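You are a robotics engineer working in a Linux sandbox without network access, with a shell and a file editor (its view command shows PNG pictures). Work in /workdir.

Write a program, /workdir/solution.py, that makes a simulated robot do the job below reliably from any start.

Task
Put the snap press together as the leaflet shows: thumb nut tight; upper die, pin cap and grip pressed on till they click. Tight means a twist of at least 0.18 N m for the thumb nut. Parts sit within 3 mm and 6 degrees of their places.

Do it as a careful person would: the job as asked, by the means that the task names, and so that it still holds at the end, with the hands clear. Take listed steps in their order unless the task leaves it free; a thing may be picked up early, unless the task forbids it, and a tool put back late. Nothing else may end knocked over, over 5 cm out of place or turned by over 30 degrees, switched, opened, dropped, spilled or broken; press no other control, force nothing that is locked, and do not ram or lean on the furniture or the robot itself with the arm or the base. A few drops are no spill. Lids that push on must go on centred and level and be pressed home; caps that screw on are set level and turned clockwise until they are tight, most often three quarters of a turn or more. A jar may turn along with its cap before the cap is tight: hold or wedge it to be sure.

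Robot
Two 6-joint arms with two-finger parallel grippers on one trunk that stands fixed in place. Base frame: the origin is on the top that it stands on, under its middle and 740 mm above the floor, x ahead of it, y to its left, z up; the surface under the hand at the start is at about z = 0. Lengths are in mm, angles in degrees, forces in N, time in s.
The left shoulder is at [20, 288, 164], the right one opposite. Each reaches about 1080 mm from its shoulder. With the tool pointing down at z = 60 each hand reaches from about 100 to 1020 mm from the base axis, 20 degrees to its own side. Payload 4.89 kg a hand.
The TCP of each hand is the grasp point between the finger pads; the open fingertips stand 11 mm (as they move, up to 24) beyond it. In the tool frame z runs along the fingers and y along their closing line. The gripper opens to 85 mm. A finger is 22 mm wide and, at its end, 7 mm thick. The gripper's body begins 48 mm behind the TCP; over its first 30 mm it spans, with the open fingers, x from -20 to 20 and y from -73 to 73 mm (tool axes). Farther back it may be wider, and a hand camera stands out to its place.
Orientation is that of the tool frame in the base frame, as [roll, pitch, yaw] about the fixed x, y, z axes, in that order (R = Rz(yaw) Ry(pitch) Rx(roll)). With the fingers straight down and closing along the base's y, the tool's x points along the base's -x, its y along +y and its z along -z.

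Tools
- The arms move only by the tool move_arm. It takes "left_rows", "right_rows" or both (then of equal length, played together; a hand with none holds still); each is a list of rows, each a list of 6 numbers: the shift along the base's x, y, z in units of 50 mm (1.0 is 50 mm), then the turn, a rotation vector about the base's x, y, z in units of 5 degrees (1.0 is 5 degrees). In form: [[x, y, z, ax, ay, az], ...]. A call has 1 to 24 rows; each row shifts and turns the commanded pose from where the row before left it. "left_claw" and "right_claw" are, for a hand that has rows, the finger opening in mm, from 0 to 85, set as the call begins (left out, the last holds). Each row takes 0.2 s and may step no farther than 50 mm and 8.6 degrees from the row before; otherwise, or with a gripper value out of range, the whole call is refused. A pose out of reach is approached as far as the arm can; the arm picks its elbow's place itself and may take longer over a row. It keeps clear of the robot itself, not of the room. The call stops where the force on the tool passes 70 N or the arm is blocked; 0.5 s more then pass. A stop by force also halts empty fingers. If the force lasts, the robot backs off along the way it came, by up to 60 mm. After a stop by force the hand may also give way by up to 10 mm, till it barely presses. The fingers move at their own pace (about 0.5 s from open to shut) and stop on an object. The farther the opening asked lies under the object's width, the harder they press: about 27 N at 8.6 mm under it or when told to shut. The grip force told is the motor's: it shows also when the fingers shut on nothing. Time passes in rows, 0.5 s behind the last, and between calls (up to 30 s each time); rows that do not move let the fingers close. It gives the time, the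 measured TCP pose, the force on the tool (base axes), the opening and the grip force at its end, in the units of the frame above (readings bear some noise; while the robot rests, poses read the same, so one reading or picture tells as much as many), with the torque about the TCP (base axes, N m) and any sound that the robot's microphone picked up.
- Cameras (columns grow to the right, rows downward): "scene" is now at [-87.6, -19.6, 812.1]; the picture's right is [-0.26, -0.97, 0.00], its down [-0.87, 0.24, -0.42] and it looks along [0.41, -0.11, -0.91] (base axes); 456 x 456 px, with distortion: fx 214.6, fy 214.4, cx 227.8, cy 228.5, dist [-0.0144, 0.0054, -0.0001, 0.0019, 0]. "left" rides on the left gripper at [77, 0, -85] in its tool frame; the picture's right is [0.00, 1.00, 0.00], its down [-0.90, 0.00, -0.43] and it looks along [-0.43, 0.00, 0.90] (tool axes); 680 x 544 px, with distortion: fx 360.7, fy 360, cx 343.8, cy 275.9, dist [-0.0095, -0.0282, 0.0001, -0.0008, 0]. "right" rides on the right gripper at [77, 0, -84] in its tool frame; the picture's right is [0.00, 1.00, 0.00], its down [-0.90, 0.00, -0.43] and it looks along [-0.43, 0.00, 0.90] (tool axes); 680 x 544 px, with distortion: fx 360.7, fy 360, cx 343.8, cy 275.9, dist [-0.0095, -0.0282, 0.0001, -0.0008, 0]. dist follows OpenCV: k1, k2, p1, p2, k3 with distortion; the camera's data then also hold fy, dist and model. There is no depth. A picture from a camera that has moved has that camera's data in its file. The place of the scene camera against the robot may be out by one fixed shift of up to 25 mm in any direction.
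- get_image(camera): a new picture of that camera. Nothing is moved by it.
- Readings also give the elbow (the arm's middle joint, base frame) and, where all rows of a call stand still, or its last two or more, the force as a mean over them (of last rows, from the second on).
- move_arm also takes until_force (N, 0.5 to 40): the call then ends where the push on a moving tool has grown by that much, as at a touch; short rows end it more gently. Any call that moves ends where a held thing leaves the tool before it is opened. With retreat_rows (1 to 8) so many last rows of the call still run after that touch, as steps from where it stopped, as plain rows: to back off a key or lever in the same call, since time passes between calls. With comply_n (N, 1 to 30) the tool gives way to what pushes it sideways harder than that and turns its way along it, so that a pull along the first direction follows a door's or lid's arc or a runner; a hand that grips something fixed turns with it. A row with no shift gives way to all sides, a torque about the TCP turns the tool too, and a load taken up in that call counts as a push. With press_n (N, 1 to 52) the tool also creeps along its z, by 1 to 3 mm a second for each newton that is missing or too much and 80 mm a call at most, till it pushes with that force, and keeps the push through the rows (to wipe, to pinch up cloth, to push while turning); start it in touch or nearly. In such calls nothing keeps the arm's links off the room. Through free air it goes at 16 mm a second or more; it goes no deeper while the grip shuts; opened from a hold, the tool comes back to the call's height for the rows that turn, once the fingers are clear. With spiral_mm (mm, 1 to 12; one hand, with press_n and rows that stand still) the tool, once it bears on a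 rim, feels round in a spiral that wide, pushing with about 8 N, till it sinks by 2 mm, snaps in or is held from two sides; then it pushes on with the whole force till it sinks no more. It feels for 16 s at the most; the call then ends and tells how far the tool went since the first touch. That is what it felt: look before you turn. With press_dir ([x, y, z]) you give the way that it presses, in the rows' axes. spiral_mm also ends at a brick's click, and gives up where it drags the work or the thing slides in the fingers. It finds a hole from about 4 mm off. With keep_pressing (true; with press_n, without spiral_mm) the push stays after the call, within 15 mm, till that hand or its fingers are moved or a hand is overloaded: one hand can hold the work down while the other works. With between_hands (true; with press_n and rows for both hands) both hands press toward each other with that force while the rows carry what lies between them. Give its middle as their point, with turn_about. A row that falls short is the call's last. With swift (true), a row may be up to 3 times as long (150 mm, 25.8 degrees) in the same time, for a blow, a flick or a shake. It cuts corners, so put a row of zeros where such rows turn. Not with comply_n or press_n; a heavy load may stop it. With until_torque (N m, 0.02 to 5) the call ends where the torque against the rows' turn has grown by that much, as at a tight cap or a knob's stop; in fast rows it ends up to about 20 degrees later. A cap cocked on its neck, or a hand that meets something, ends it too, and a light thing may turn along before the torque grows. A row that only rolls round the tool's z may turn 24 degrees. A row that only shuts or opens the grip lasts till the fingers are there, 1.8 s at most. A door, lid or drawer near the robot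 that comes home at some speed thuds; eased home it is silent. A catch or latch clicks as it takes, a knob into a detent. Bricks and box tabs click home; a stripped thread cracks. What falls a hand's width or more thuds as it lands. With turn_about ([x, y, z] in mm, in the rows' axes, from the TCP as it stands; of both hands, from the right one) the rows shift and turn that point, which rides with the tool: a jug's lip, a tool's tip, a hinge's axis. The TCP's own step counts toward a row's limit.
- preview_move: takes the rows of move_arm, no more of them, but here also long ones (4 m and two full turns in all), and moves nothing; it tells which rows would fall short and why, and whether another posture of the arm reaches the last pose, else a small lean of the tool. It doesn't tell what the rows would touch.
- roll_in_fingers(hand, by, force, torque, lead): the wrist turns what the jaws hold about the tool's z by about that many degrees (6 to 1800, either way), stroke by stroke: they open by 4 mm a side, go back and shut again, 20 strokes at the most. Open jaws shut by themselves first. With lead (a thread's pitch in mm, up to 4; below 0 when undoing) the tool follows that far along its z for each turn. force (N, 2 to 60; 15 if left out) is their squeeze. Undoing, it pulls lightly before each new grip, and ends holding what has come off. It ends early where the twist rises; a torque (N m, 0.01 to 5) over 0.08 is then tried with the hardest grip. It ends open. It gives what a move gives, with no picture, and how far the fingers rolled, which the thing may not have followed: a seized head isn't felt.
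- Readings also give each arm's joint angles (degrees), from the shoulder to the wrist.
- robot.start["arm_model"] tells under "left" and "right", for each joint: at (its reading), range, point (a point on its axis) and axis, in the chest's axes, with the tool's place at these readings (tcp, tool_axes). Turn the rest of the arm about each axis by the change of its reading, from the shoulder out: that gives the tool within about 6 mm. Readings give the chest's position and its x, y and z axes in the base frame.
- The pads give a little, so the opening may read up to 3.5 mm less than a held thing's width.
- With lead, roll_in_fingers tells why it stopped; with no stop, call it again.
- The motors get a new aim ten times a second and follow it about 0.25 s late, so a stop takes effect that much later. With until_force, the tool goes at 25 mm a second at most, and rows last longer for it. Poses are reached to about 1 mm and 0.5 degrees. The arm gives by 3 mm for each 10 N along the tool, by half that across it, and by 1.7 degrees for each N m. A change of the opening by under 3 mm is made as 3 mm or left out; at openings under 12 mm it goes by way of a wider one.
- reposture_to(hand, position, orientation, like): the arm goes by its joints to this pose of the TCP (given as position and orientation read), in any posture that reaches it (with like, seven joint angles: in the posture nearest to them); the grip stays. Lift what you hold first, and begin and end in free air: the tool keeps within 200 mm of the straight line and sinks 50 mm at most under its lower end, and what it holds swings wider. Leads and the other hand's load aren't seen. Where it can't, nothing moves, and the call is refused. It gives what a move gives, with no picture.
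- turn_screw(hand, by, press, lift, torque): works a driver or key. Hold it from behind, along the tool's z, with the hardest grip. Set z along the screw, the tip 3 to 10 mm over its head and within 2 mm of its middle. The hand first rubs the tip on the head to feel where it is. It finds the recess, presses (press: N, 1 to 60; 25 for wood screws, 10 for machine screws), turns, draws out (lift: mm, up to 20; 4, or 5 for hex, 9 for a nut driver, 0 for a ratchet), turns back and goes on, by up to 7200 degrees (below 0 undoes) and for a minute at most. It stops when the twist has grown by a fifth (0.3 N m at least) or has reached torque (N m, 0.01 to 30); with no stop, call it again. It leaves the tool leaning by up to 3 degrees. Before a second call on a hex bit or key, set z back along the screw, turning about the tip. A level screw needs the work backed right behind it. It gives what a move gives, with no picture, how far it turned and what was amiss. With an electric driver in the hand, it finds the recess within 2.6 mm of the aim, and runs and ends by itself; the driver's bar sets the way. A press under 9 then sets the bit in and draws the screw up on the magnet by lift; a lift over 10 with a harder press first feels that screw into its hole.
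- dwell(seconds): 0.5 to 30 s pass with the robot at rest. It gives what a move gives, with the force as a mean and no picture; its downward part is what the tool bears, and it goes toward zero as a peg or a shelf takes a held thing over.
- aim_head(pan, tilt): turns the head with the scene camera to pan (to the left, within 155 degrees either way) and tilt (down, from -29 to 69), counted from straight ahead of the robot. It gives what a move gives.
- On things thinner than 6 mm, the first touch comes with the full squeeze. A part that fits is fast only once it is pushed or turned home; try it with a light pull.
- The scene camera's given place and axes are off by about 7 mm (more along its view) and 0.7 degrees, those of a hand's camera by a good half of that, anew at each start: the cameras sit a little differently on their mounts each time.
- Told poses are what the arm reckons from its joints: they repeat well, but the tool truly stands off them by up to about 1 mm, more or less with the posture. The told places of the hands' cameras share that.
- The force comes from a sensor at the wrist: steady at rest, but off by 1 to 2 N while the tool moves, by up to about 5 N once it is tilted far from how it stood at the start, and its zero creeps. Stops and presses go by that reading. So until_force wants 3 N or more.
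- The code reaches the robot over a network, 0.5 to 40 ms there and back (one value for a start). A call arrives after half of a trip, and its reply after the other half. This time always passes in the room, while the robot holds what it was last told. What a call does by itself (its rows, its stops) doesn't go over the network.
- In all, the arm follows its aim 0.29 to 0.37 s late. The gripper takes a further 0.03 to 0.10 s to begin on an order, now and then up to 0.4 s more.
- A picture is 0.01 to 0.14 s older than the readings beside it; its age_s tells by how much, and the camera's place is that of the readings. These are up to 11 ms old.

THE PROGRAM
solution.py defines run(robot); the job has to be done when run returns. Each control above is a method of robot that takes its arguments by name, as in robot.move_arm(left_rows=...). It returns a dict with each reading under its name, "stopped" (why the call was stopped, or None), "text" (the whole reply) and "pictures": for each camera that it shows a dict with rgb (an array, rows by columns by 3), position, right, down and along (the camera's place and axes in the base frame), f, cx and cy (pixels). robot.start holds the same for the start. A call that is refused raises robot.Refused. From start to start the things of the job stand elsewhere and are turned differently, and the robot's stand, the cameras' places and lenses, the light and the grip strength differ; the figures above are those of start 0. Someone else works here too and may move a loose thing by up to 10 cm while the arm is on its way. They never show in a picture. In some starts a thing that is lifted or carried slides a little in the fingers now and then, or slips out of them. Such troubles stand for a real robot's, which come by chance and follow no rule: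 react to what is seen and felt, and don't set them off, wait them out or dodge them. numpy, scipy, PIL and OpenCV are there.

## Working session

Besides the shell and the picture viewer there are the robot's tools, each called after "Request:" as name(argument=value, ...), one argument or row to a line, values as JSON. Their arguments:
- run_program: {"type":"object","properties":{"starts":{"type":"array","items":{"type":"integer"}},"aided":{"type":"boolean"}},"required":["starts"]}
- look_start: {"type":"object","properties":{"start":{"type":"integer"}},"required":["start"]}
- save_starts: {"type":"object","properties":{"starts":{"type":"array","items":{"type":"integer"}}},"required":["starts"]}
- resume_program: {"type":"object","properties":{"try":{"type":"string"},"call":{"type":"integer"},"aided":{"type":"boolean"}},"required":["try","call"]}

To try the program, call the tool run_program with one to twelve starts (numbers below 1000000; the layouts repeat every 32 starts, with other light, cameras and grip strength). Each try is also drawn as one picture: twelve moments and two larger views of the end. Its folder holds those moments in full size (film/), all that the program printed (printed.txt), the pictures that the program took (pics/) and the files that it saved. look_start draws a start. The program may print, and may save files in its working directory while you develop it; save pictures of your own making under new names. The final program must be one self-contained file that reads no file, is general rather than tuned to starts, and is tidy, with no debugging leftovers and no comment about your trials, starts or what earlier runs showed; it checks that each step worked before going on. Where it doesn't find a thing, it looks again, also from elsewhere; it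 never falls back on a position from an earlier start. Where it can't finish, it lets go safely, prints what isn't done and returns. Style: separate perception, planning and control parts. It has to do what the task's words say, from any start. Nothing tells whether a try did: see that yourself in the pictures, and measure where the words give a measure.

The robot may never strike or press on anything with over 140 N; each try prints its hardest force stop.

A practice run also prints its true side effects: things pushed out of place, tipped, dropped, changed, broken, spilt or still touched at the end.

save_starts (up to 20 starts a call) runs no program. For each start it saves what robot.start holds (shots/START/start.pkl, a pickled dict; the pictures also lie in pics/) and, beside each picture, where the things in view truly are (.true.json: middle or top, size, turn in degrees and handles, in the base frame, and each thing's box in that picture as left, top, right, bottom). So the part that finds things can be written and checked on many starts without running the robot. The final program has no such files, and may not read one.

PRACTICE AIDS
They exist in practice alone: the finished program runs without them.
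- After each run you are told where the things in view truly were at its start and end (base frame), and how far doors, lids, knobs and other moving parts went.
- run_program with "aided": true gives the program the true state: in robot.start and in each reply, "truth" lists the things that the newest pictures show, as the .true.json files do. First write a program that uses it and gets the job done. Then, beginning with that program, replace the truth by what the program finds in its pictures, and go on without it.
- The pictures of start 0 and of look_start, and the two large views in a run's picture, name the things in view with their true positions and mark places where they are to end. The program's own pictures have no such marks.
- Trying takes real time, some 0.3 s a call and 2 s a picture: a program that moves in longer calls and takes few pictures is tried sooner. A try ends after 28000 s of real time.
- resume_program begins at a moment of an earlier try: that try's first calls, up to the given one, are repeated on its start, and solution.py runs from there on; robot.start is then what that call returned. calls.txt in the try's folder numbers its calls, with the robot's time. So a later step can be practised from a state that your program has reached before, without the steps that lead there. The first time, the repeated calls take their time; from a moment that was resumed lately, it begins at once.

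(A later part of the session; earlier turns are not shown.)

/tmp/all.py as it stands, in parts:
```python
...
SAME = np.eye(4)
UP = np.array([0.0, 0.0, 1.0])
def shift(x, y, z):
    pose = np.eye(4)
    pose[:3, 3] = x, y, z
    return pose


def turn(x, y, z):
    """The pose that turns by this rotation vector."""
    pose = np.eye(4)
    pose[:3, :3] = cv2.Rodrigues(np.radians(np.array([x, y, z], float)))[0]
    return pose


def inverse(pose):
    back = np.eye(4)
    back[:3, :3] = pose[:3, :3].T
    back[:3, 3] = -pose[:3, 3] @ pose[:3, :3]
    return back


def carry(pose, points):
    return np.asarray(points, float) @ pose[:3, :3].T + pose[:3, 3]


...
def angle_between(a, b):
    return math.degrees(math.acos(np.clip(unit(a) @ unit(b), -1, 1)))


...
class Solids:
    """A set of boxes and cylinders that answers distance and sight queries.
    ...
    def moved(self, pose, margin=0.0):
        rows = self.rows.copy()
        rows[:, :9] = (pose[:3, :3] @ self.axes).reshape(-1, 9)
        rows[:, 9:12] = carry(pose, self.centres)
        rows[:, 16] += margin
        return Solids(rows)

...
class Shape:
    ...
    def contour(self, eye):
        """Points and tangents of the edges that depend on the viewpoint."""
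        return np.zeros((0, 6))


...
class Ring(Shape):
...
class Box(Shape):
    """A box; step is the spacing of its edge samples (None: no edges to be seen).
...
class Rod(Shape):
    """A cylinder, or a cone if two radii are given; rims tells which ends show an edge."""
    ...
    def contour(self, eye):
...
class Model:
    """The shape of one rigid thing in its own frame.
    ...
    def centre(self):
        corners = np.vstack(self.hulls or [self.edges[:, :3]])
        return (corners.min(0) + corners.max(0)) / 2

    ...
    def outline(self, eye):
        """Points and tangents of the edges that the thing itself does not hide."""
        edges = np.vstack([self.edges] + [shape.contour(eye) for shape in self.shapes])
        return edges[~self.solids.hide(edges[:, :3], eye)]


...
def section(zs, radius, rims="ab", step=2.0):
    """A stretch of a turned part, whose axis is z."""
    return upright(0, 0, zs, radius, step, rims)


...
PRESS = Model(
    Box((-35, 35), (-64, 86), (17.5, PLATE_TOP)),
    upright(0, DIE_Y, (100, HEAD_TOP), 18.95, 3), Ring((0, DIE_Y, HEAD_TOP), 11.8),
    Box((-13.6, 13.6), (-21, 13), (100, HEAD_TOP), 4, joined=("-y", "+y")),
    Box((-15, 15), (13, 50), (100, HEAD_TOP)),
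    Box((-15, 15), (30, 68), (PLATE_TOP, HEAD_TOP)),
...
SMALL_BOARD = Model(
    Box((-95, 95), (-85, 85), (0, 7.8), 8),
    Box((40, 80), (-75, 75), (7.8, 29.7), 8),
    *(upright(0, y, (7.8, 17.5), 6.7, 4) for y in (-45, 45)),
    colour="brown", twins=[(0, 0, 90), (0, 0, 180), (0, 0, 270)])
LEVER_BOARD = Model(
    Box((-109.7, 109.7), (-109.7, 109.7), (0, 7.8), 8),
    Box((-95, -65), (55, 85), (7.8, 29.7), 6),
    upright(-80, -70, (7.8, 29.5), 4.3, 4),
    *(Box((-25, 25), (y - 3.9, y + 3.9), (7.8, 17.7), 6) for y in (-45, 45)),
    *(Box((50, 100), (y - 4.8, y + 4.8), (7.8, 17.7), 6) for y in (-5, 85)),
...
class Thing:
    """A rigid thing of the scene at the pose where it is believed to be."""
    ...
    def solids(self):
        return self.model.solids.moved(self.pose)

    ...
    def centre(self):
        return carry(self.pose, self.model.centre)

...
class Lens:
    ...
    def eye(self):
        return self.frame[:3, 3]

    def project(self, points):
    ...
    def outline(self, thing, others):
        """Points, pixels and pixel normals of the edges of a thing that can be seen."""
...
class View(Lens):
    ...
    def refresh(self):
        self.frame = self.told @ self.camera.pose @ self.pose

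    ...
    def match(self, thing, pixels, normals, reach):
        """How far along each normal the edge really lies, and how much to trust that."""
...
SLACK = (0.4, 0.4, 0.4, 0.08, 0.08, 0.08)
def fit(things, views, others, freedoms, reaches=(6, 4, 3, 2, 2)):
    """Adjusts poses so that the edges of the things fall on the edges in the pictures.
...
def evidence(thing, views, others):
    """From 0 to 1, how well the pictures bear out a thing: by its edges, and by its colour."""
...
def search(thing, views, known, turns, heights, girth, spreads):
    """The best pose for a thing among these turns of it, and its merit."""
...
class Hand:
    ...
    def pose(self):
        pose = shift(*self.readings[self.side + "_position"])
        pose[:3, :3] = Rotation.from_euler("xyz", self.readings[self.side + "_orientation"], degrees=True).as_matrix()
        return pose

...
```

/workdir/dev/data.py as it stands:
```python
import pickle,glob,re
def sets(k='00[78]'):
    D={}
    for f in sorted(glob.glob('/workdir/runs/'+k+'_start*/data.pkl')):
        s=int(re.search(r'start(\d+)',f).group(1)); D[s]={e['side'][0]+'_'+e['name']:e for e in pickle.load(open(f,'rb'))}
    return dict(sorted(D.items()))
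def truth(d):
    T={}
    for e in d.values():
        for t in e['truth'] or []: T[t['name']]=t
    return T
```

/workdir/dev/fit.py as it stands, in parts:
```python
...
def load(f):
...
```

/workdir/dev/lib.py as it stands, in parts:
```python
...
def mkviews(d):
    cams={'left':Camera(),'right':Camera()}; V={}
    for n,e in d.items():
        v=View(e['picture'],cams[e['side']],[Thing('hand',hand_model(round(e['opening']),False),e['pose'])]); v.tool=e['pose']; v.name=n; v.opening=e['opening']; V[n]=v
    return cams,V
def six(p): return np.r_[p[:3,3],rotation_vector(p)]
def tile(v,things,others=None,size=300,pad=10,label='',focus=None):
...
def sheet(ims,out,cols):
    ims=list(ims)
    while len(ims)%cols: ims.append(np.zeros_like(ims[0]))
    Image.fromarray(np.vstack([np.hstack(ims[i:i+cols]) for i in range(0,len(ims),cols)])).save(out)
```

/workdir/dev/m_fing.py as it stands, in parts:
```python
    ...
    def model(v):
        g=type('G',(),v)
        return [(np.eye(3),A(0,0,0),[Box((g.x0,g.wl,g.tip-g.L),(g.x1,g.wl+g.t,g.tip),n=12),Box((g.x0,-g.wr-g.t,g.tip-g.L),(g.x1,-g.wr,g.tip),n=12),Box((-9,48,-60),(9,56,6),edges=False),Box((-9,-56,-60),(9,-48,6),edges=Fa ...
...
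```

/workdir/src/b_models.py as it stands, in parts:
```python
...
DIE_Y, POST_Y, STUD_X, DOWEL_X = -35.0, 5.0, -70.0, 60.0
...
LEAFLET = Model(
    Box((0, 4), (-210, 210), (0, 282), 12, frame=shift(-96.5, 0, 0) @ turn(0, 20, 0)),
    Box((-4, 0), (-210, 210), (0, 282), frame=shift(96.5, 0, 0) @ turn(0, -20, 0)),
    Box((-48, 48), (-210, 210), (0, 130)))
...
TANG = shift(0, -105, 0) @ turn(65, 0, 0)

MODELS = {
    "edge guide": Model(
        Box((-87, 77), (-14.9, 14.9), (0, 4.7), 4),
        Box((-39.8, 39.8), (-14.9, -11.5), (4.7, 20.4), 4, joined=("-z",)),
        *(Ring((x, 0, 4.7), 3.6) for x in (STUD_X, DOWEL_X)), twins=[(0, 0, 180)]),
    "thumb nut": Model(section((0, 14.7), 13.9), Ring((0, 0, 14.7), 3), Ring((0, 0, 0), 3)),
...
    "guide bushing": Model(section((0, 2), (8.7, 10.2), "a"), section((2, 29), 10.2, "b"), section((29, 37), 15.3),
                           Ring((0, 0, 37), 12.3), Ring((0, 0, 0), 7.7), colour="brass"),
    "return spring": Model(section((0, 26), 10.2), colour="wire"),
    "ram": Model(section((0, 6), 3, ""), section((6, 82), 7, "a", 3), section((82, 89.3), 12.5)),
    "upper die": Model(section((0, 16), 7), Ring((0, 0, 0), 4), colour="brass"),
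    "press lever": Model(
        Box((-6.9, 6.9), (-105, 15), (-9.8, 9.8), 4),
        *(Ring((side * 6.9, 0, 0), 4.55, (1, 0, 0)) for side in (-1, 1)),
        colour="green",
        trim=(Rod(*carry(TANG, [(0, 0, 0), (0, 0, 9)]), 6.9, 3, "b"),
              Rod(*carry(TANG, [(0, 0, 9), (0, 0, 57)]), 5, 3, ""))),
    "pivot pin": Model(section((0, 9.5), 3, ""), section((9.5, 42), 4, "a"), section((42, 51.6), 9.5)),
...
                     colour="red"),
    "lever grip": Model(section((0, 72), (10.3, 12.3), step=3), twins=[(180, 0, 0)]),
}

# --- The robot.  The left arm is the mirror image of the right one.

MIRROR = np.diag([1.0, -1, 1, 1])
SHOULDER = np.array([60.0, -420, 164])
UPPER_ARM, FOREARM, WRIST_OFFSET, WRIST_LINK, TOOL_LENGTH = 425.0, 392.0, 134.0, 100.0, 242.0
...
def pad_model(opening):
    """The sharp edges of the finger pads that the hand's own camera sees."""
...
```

```bash
cd /workdir && cat > dev/dims.py <<'E'
exec(open('/workdir/dev/lib.py').read())
def refine(build,p,cases,rounds=4):
    """cases: (thing, views, others, spreads). LSQ on params with poses eliminated by refit"""
    p=dict(p); keys=list(p)
    for r in range(rounds):
        m=build(**p); H=np.eye(len(keys))*1.0; g=np.zeros(len(keys))
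        for t,vs,oth,sp in cases:
            t.model=m; fit([t],vs,oth,[(t,sp)]+[(v,SLACK) for v in vs[1:]],(4,3,2,2))
            Js=[];rs=[];ws=[]
            for v in vs:
                P,uv,n=v.outline(t,oth)
                if len(P)<4: continue
                off,w=v.match(t,uv,n,3 if r<2 else 2); eye=carry(inverse(t.pose),v.eye)
                al=lambda mm:np.vstack([mm.edges]+[s.contour(eye) for s in mm.shapes])[:,:3]
                A0=al(m); idx=np.linalg.norm(carry(t.pose,A0)[None]-P[:,None],axis=2).argmin(1); J=[]
                for k in keys:
                    for d in (.004,-.004):
                        A=al(build(**{**p,k:p[k]+d}))
                        if len(A)==len(A0): break
                    J.append(((v.project(carry(t.pose,A[idx]))-uv)*n).sum(1)/d)
                for j in range(6):
                    e=np.zeros(6); e[j]=.01; J.append(((v.project(carry(t.pose@shift(*e[:3])@turn(*e[3:]),A0[idx]))-uv)*n).sum(1)/.01)
                Js.append(np.array(J).T); rs.append(off); ws.append(w/(1+(off/1.2)**2)**2)
            J=np.vstack(Js); w=np.concatenate(ws); rr=np.concatenate(rs); F=J.T@(J*w[:,None]); b=J.T@(w*rr); k=len(keys)
            X=np.linalg.inv(F[k:,k:]+np.diag(1/np.maximum(sp,.01)**2)); H+=F[:k,:k]-F[:k,k:]@X@F[k:,:k]; g+=b[:k]-F[:k,k:]@X@b[k:]
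        dx=np.linalg.solve(H,g); p={k:p[k]+x for k,x in zip(keys,dx)}
    print({k:round(float(v),2) for k,v in p.items()}); return p
E
cat > /tmp/t6.py <<'E'
exec(open('/workdir/dev/dims.py').read())
D=sets('009'); C=pickle.load(open('dev/calib2.pkl','rb')); S={}
for s,d in D.items():
    cams,V=mkviews(d)
    for k in cams: cams[k].pose=C[s]['cams'][k]
    for v in V.values(): v.refresh()
    P=C[s]['poses']; S[s]=(truth(d),V,PRESS.solids.moved(P['press'])+SMALL_BOARD.solids.moved(P['small parts board'])+LEVER_BOARD.solids.moved(P['lever board']))
def tp(t,m): # truth -> pose for upright
    return shift(*t['centre'])@shift(*-m.centre)
ims=[]
def go(name,key,build,p,starts,init=None):
    cases=[]; m=build(**p)
    for s in starts:
        T,V,oth=S[s]; vs=[v for n,v in V.items() if key in n]; t=Thing(name,m,tp(T[name],m))
        if init:
            best=None
            for R in init:
                g=Thing(name,m,shift(*T[name]['centre'])@R@shift(*-m.centre)); fit([g],vs,oth,[(g,(2,2,2,15,15,15*(key=='guide')))],(12,8,5,3,2)); e=evidence(g,vs,oth)[0]
                if best is None or e>best[0]: best=e,g
            t=best[1]
        else: fit([t],vs,oth,[(t,(2,2,2,0,0,0))],(8,5,3))
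        cases.append((t,vs,oth,np.array((2,2,2,3,3,3*(key=='guide')))))
    refine(build,p,cases)
    for (t,vs,oth,_),s in zip(cases,starts):
        print('  ',s,t.centre-S[s][0][name]['centre'],round(angle_between(t.pose[:3,2],UP)),S[s][0][name]['tilt'],np.array(evidence(t,vs,oth)),'low',carry(t.pose,np.vstack(t.model.hulls))[:,2].min().round(1))
    ims.extend(tile(v,[t],oth,260,8,'',t) for t,vs,oth,_ in cases[:3] for v in vs[:2])
ring=lambda t,st:[turn(0,0,a)@turn(0,t,0) for a in range(0,360,st)]
go('thumb nut','nut',lambda r,z,h,b:Model(section((0,z),b,'a'),section((z,15),r),Ring((0,0,15),h)),dict(r=13.7,z=4.5,h=3,b=8),(38,35,55,39),[SAME]+ring(45,45))
go('lever grip','grip',lambda r0,r1,r2,r3,z2,L,h:Model(section((0,4),(r0,r1),'a'),section((4,z2),(r1,r2),'',3),section((z2,L),(r2,r3),'b'),Ring((0,0,0),h)),dict(r0=11,r1=10,r2=12.4,r3=8.7,z2=64,L=72,h=5.5),(38,35,55,39),[SAME]+ring(90,20))
go('guide bushing','bushing',lambda a,r,z,R,q,h:Model(section((0,2),(a,r),'a'),section((2,z),r,'b'),section((z,37),R),Ring((0,0,37),q),Ring((0,0,0),h),colour='brass'),dict(a=8.7,r=10.2,z=29,R=15.3,q=12.3,h=7.7),(39,55,35,38,45),[SAME]+ring(79,30))
go('return spring','spring',lambda r,L:Model(section((0,L),r),colour='wire'),dict(r=10.2,L=26),(38,55,35,39,45),[SAME]+ring(90,30)[:6])
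go('edge guide','guide',lambda a,b,w,t,f,u,H,h:Model(Box((a,b),(-w,w),(0,t),4),Box((-f,f),(-w,-u),(t,H),4,joined=('-z',)),*(Ring((x,0,t),h) for x in(-70,60))),dict(a=-87,b=77,w=14.9,t=4.7,f=39.8,u=11.5,H=20.4,h=3.6),(35,38,39,45,55),[turn(0,0,a+90)@turn(r,0,0) for a in (0,-22,176) for r in (0,-25,25)])
sheet(ims,'/tmp/a.png',6)
E
python3 /tmp/t6.py
```

```text
{'r': 14.09, 'z': 4.14, 'h': 3.09, 'b': 7.84}
   38 [ 0.12 -0.69 -0.11] 45 45 [0.65 0.28] low -0.4
   35 [0.6  0.27 0.02] 1 0 [0.77 0.45] low 8.4
   55 [-0.31 -0.13 -0.78] 1 0 [0.67 0.43] low 7.6
   39 [ 1.71  0.43 -0.08] 1 0 [0.74 0.5 ] low 0.3
{'r0': 11.41, 'r1': 10.36, 'r2': 12.36, 'r3': 8.96, 'z2': 65.91, 'L': 71.95, 'h': 6.2}
   38 [-1.63  0.35 -0.83] 98 98 [0.65 0.26] low -0.3
   35 [1.5  0.37 0.45] 87 87 [0.7  0.34] low 6.1
   55 [-1.49  1.56  0.35] 0 0 [0.81 0.18] low 8.3
   39 [ 1.26  0.44 -0.44] 89 89 [0.65 0.27] low -0.3
{'a': 8.33, 'r': 9.86, 'z': 28.0, 'R': 15.34, 'q': 12.58, 'h': 7.36}
   39 [ 1.23  0.47 -0.47] 79 79 [0.63 0.71] low -0.6
   55 [-0.58  0.2  -0.56] 78 79 [0.57 0.69] low -0.7
   35 [ 0.57 -0.38  0.19] 0 0 [0.68 0.74] low 0.7
   38 [-0.58 -0.72  0.11] 0 0 [0.68 0.76] low 0.6
   45 [0.07 0.24 0.22] 0 0 [0.6  0.76] low 8.7
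{'r': 10.26, 'L': 25.33}
   38 [-0.73  0.53 -0.98] 91 90 [0.49 0.32] low -1.5
   55 [-0.61  0.73 -0.99] 93 90 [0.39 0.36] low -2.0
   35 [ 0.27  0.54 -0.14] 1 0 [0.56 0.76] low 8.0
   39 [1.26 0.53 0.15] 1 0 [0.47 0.68] low 0.2
   45 [-0.14  0.21 -0.1 ] 1 0 [0.45 0.59] low 0.0
{'a': -87.03, 'b': 76.66, 'w': 14.82, 't': 4.83, 'f': 39.66, 'u': 11.27, 'H': 20.75, 'h': 3.78}
   35 [1.78 0.9  0.51] 26 25 [0.62 0.39] low 8.2
   38 [-1.6   0.79 -0.96] 1 0 [0.68 0.41] low 17.5
   39 [ 0.92 -1.17 -0.86] 1 0 [0.62 0.49] low 17.5
   45 [ 0.06  0.42 -1.4 ] 0 0 [0.68 0.52] low 17.1
   55 [-2.07  1.06 -0.98] 1 0 [0.68 0.38] low 17.3
```

View /tmp/a.png

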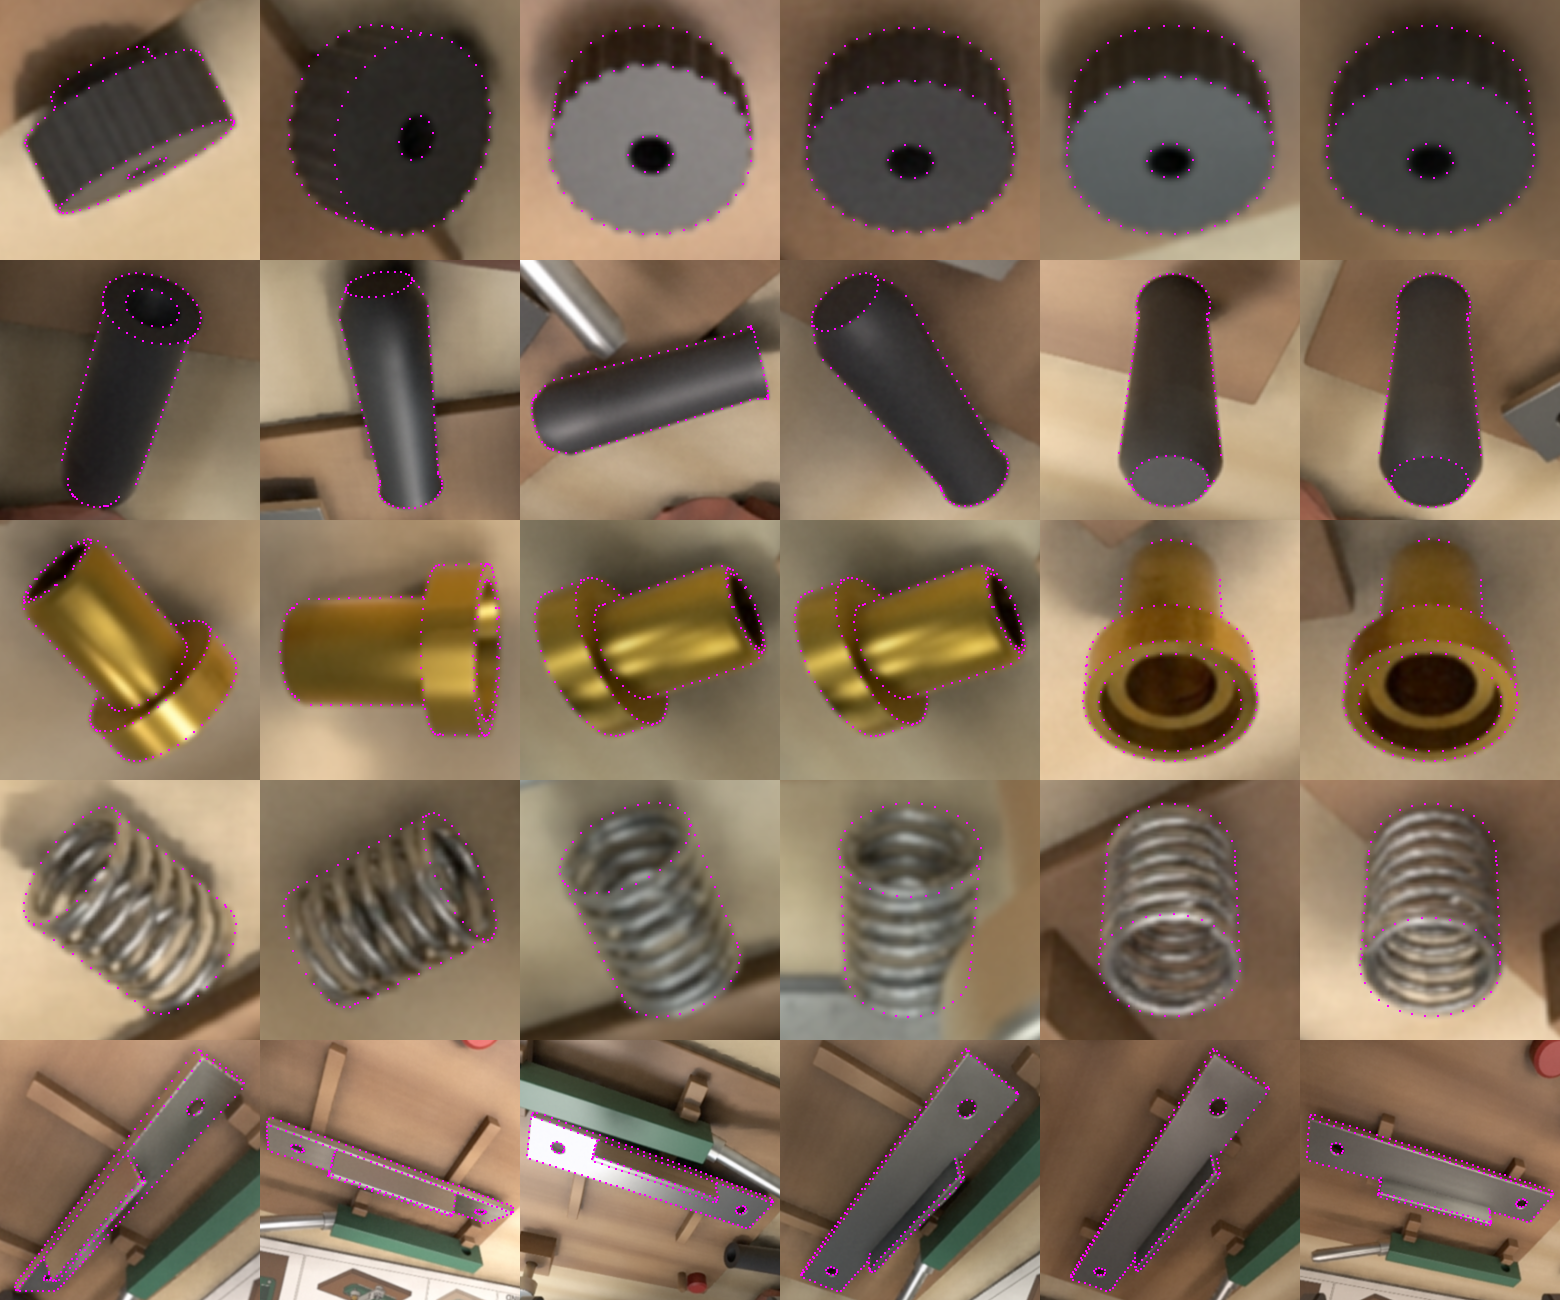

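```bash
cd /workdir && python3 - <<'E'
p='src/b_models.py'; s=open(p).read()
a=s.index('MODELS = {'); b=s.index('# --- The robot.')
s=s[:a]+'''MODELS = {
    "edge guide": Model(
        Box((-87, 76.8), (-14.85, 14.85), (0, 4.85), 4),
        Box((-39.7, 39.7), (-14.85, -11.3), (4.85, 20.75), 4, joined=("-z",)),
        *(Ring((x, 0, 4.85), 3.8) for x in (STUD_X, DOWEL_X)), twins=[(0, 0, 180)]),
    "thumb nut": Model(section((0, 4), 7.85, "a"), section((4, 15), 14.1), Ring((0, 0, 15), 3.1),
                       Ring((0, 0, 0), 3.1), twins=[(180, 0, 0)]),
    "lower die": Model(section((0, 11), 4, ""), section((11, 22), 9.5), colour="brass"),
    "guide bushing": Model(section((0, 2), (8.35, 9.9), "a"), section((2, 28), 9.9, "b"), section((28, 37), 15.35),
                           Ring((0, 0, 37), 12.6), Ring((0, 0, 0), 7.4), colour="brass"),
    "return spring": Model(section((0, 25.5), 10.2), colour="wire"),
    "ram": Model(section((0, 6), 3, ""), section((6, 82), 7, "a", 3), section((82, 89.3), 12.5)),
    "upper die": Model(section((0, 16), 7), Ring((0, 0, 0), 4), colour="brass", twins=[(180, 0, 0)]),
    "press lever": Model(
        Box((-6.9, 6.9), (-105, 15), (-9.8, 9.8), 4),
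        *(Ring((side * 6.9, 0, 0), 4.55, (1, 0, 0)) for side in (-1, 1)),
        colour="green", twins=[(0, 0, 180), (0, 180, 0), (180, 0, 0)],
        trim=(Rod(*carry(TANG, [(0, 0, 0), (0, 0, 9)]), 6.9, 3, "b"),
              Rod(*carry(TANG, [(0, 0, 9), (0, 0, 57)]), 5, 3, ""))),
    "pivot pin": Model(section((0, 9.5), 3, ""), section((9.5, 42), 4, "a"), section((42, 51.6), 9.5)),
    "pin cap": Model(section((0, 12.5), 10), section((12.5, 14), (10, 8.5), "b"), Ring((0, 0, 0), 4.2),
                     colour="red", twins=[(180, 0, 0)]),
    "lever grip": Model(section((0, 4), (11.4, 10.35), "a"), section((4, 35), (10.35, 11.35), "", 3),
                        section((35, 66), (11.35, 12.35), "", 3), section((66, 72), (12.35, 9), "b"),
                        Ring((0, 0, 0), 6.2), twins=[(180, 0, 0)]),
}

'''+s[b:]
open(p,'w').write(s)
E
cat > /tmp/t7.py <<'E'
exec(open('/workdir/dev/lib.py').read())
D=sets(); C=pickle.load(open('dev/calib.pkl','rb')); ims=[]
for s,d in D.items():
    T=truth(d); cams,V=mkviews(d)
    for k in cams: cams[k].pose=C[s]['cams'][k]
    for v in V.values(): v.refresh()
    r=[]
    for n in ('l_b0','l_over','r_b0','r_over'):
        v=V[n]; hs=v.hand_solids; v.hand_solids=Solids(); t=Thing('pad',pad_model(v.opening),v.tool)
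        fit([t],[v],Solids(),[(t,(2,2,2,0,0,0))],(5,4,3,2,2)); r.append(six(inverse(v.tool)@t.pose)[:3])
        if s in (1,18) and 'b0' in n: ims.append(tile(v,[t],size=450))
        v.hand_solids=hs
    P=C[s]['poses']; known=[Thing('press',PRESS,P['press'])]
    t0=time.time(); lf,m=search(Thing('l',LEAFLET,SAME),[V[n] for n in('r_over','l_over','r_b0','r_c0')],known,[turn(0,0,a) for a in range(-30,31,10)],[LEAFLET.centre[2]],200,(15,15,0,0,0,8))
    print(s,*r,'leaflet',six(lf.pose)[[0,1,5]]-[*T['press leaflet']['centre'][:2],T['press leaflet']['yaw']+90],round(m,2),round(time.time()-t0))
sheet(ims,'/tmp/a.png',4)
E
python3 /tmp/t7.py
```

```text
0 [-0.76 -0.01  0.88] [-1.01  0.3   0.66] [-0.55 -1.03  0.58] [-0.57 -1.17  0.27] leaflet [53.3  10.47 16.13] 0.52 3
1 [-0.23  0.88  1.71] [-0.33  1.17  1.93] [-0.96  0.6  -0.33] [-1.1   0.41 -0.55] leaflet [115.62 -55.99  41.38] 0.46 3
3 [-0.04  1.69  1.22] [-0.35  1.2   1.32] [ 0.62 -0.27 -0.25] [-1.1   1.32  1.3 ] leaflet [ 80.78 -88.28  25.81] 0.52 3
4 [-0.61  0.58  0.48] [-0.68  0.48  0.42] [-0.9  -0.11  0.56] [-0.57 -0.25  0.6 ] leaflet [ 69.91 -79.38  26.78] 0.51 3
6 [1.42 0.38 1.23] [1.23 0.26 0.98] [0.61 0.8  1.15] [1.34 1.7  0.33] leaflet [238.41 386.33   3.52] 0.73 2
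7 [-0.29  0.45  1.33] [-0.29  0.44  1.23] [-0.46  1.29  1.01] [-0.45  1.15  0.77] leaflet [ 70.34 -72.38  24.63] 0.48 2
11 [ 1.51  0.55 -0.01] [1.36 0.64 0.81] [-0.14  1.4   1.41] [ 1.17  2.   -0.28] leaflet [262.07 332.55  -0.49] 0.65 2
12 [ 0.86 -0.02  0.02] [0.66 0.1  0.74] [ 0.5   0.09 -0.75] [ 0.14  0.07 -0.38] leaflet [246.6  440.25   5.93] 0.79 2
13 [-0.39 -0.79  0.47] [-0.1  -0.79  0.5 ] [ 0.33 -0.56 -0.6 ] [ 0.15 -0.41 -0.72] leaflet [61.1  13.14 18.47] 0.52 1
18 [1.44 0.41 1.03] [1.32 0.57 0.79] [0.52 1.33 0.87] [-0.44  0.65  0.22] leaflet [  88.43 -103.43   28.23] 0.52 2
21 [ 0.86 -0.44  0.77] [ 1.   -0.43  0.44] [ 0.68 -0.31 -1.04] [1.67 0.49 0.53] leaflet [50.68 18.43 16.38] 0.5 1
23 [ 0.63  1.02 -0.34] [ 0.85  1.   -0.41] [ 0.51 -0.14  0.03] [ 0.49 -0.08 -1.43] leaflet [231.21 308.88  -3.16] 0.65 1
28 [0.91 0.61 1.22] [0.79 0.84 0.93] [0.8  1.78 0.68] [0.66 1.54 0.63] leaflet [220.7  306.14   0.83] 0.66 1
30 [-0.56  1.33  1.38] [-0.34  1.2   1.09] [-0.9   1.22  1.51] [-1.17  1.07  1.38] leaflet [ 75.26 -61.99  30.26] 0.49 2
```

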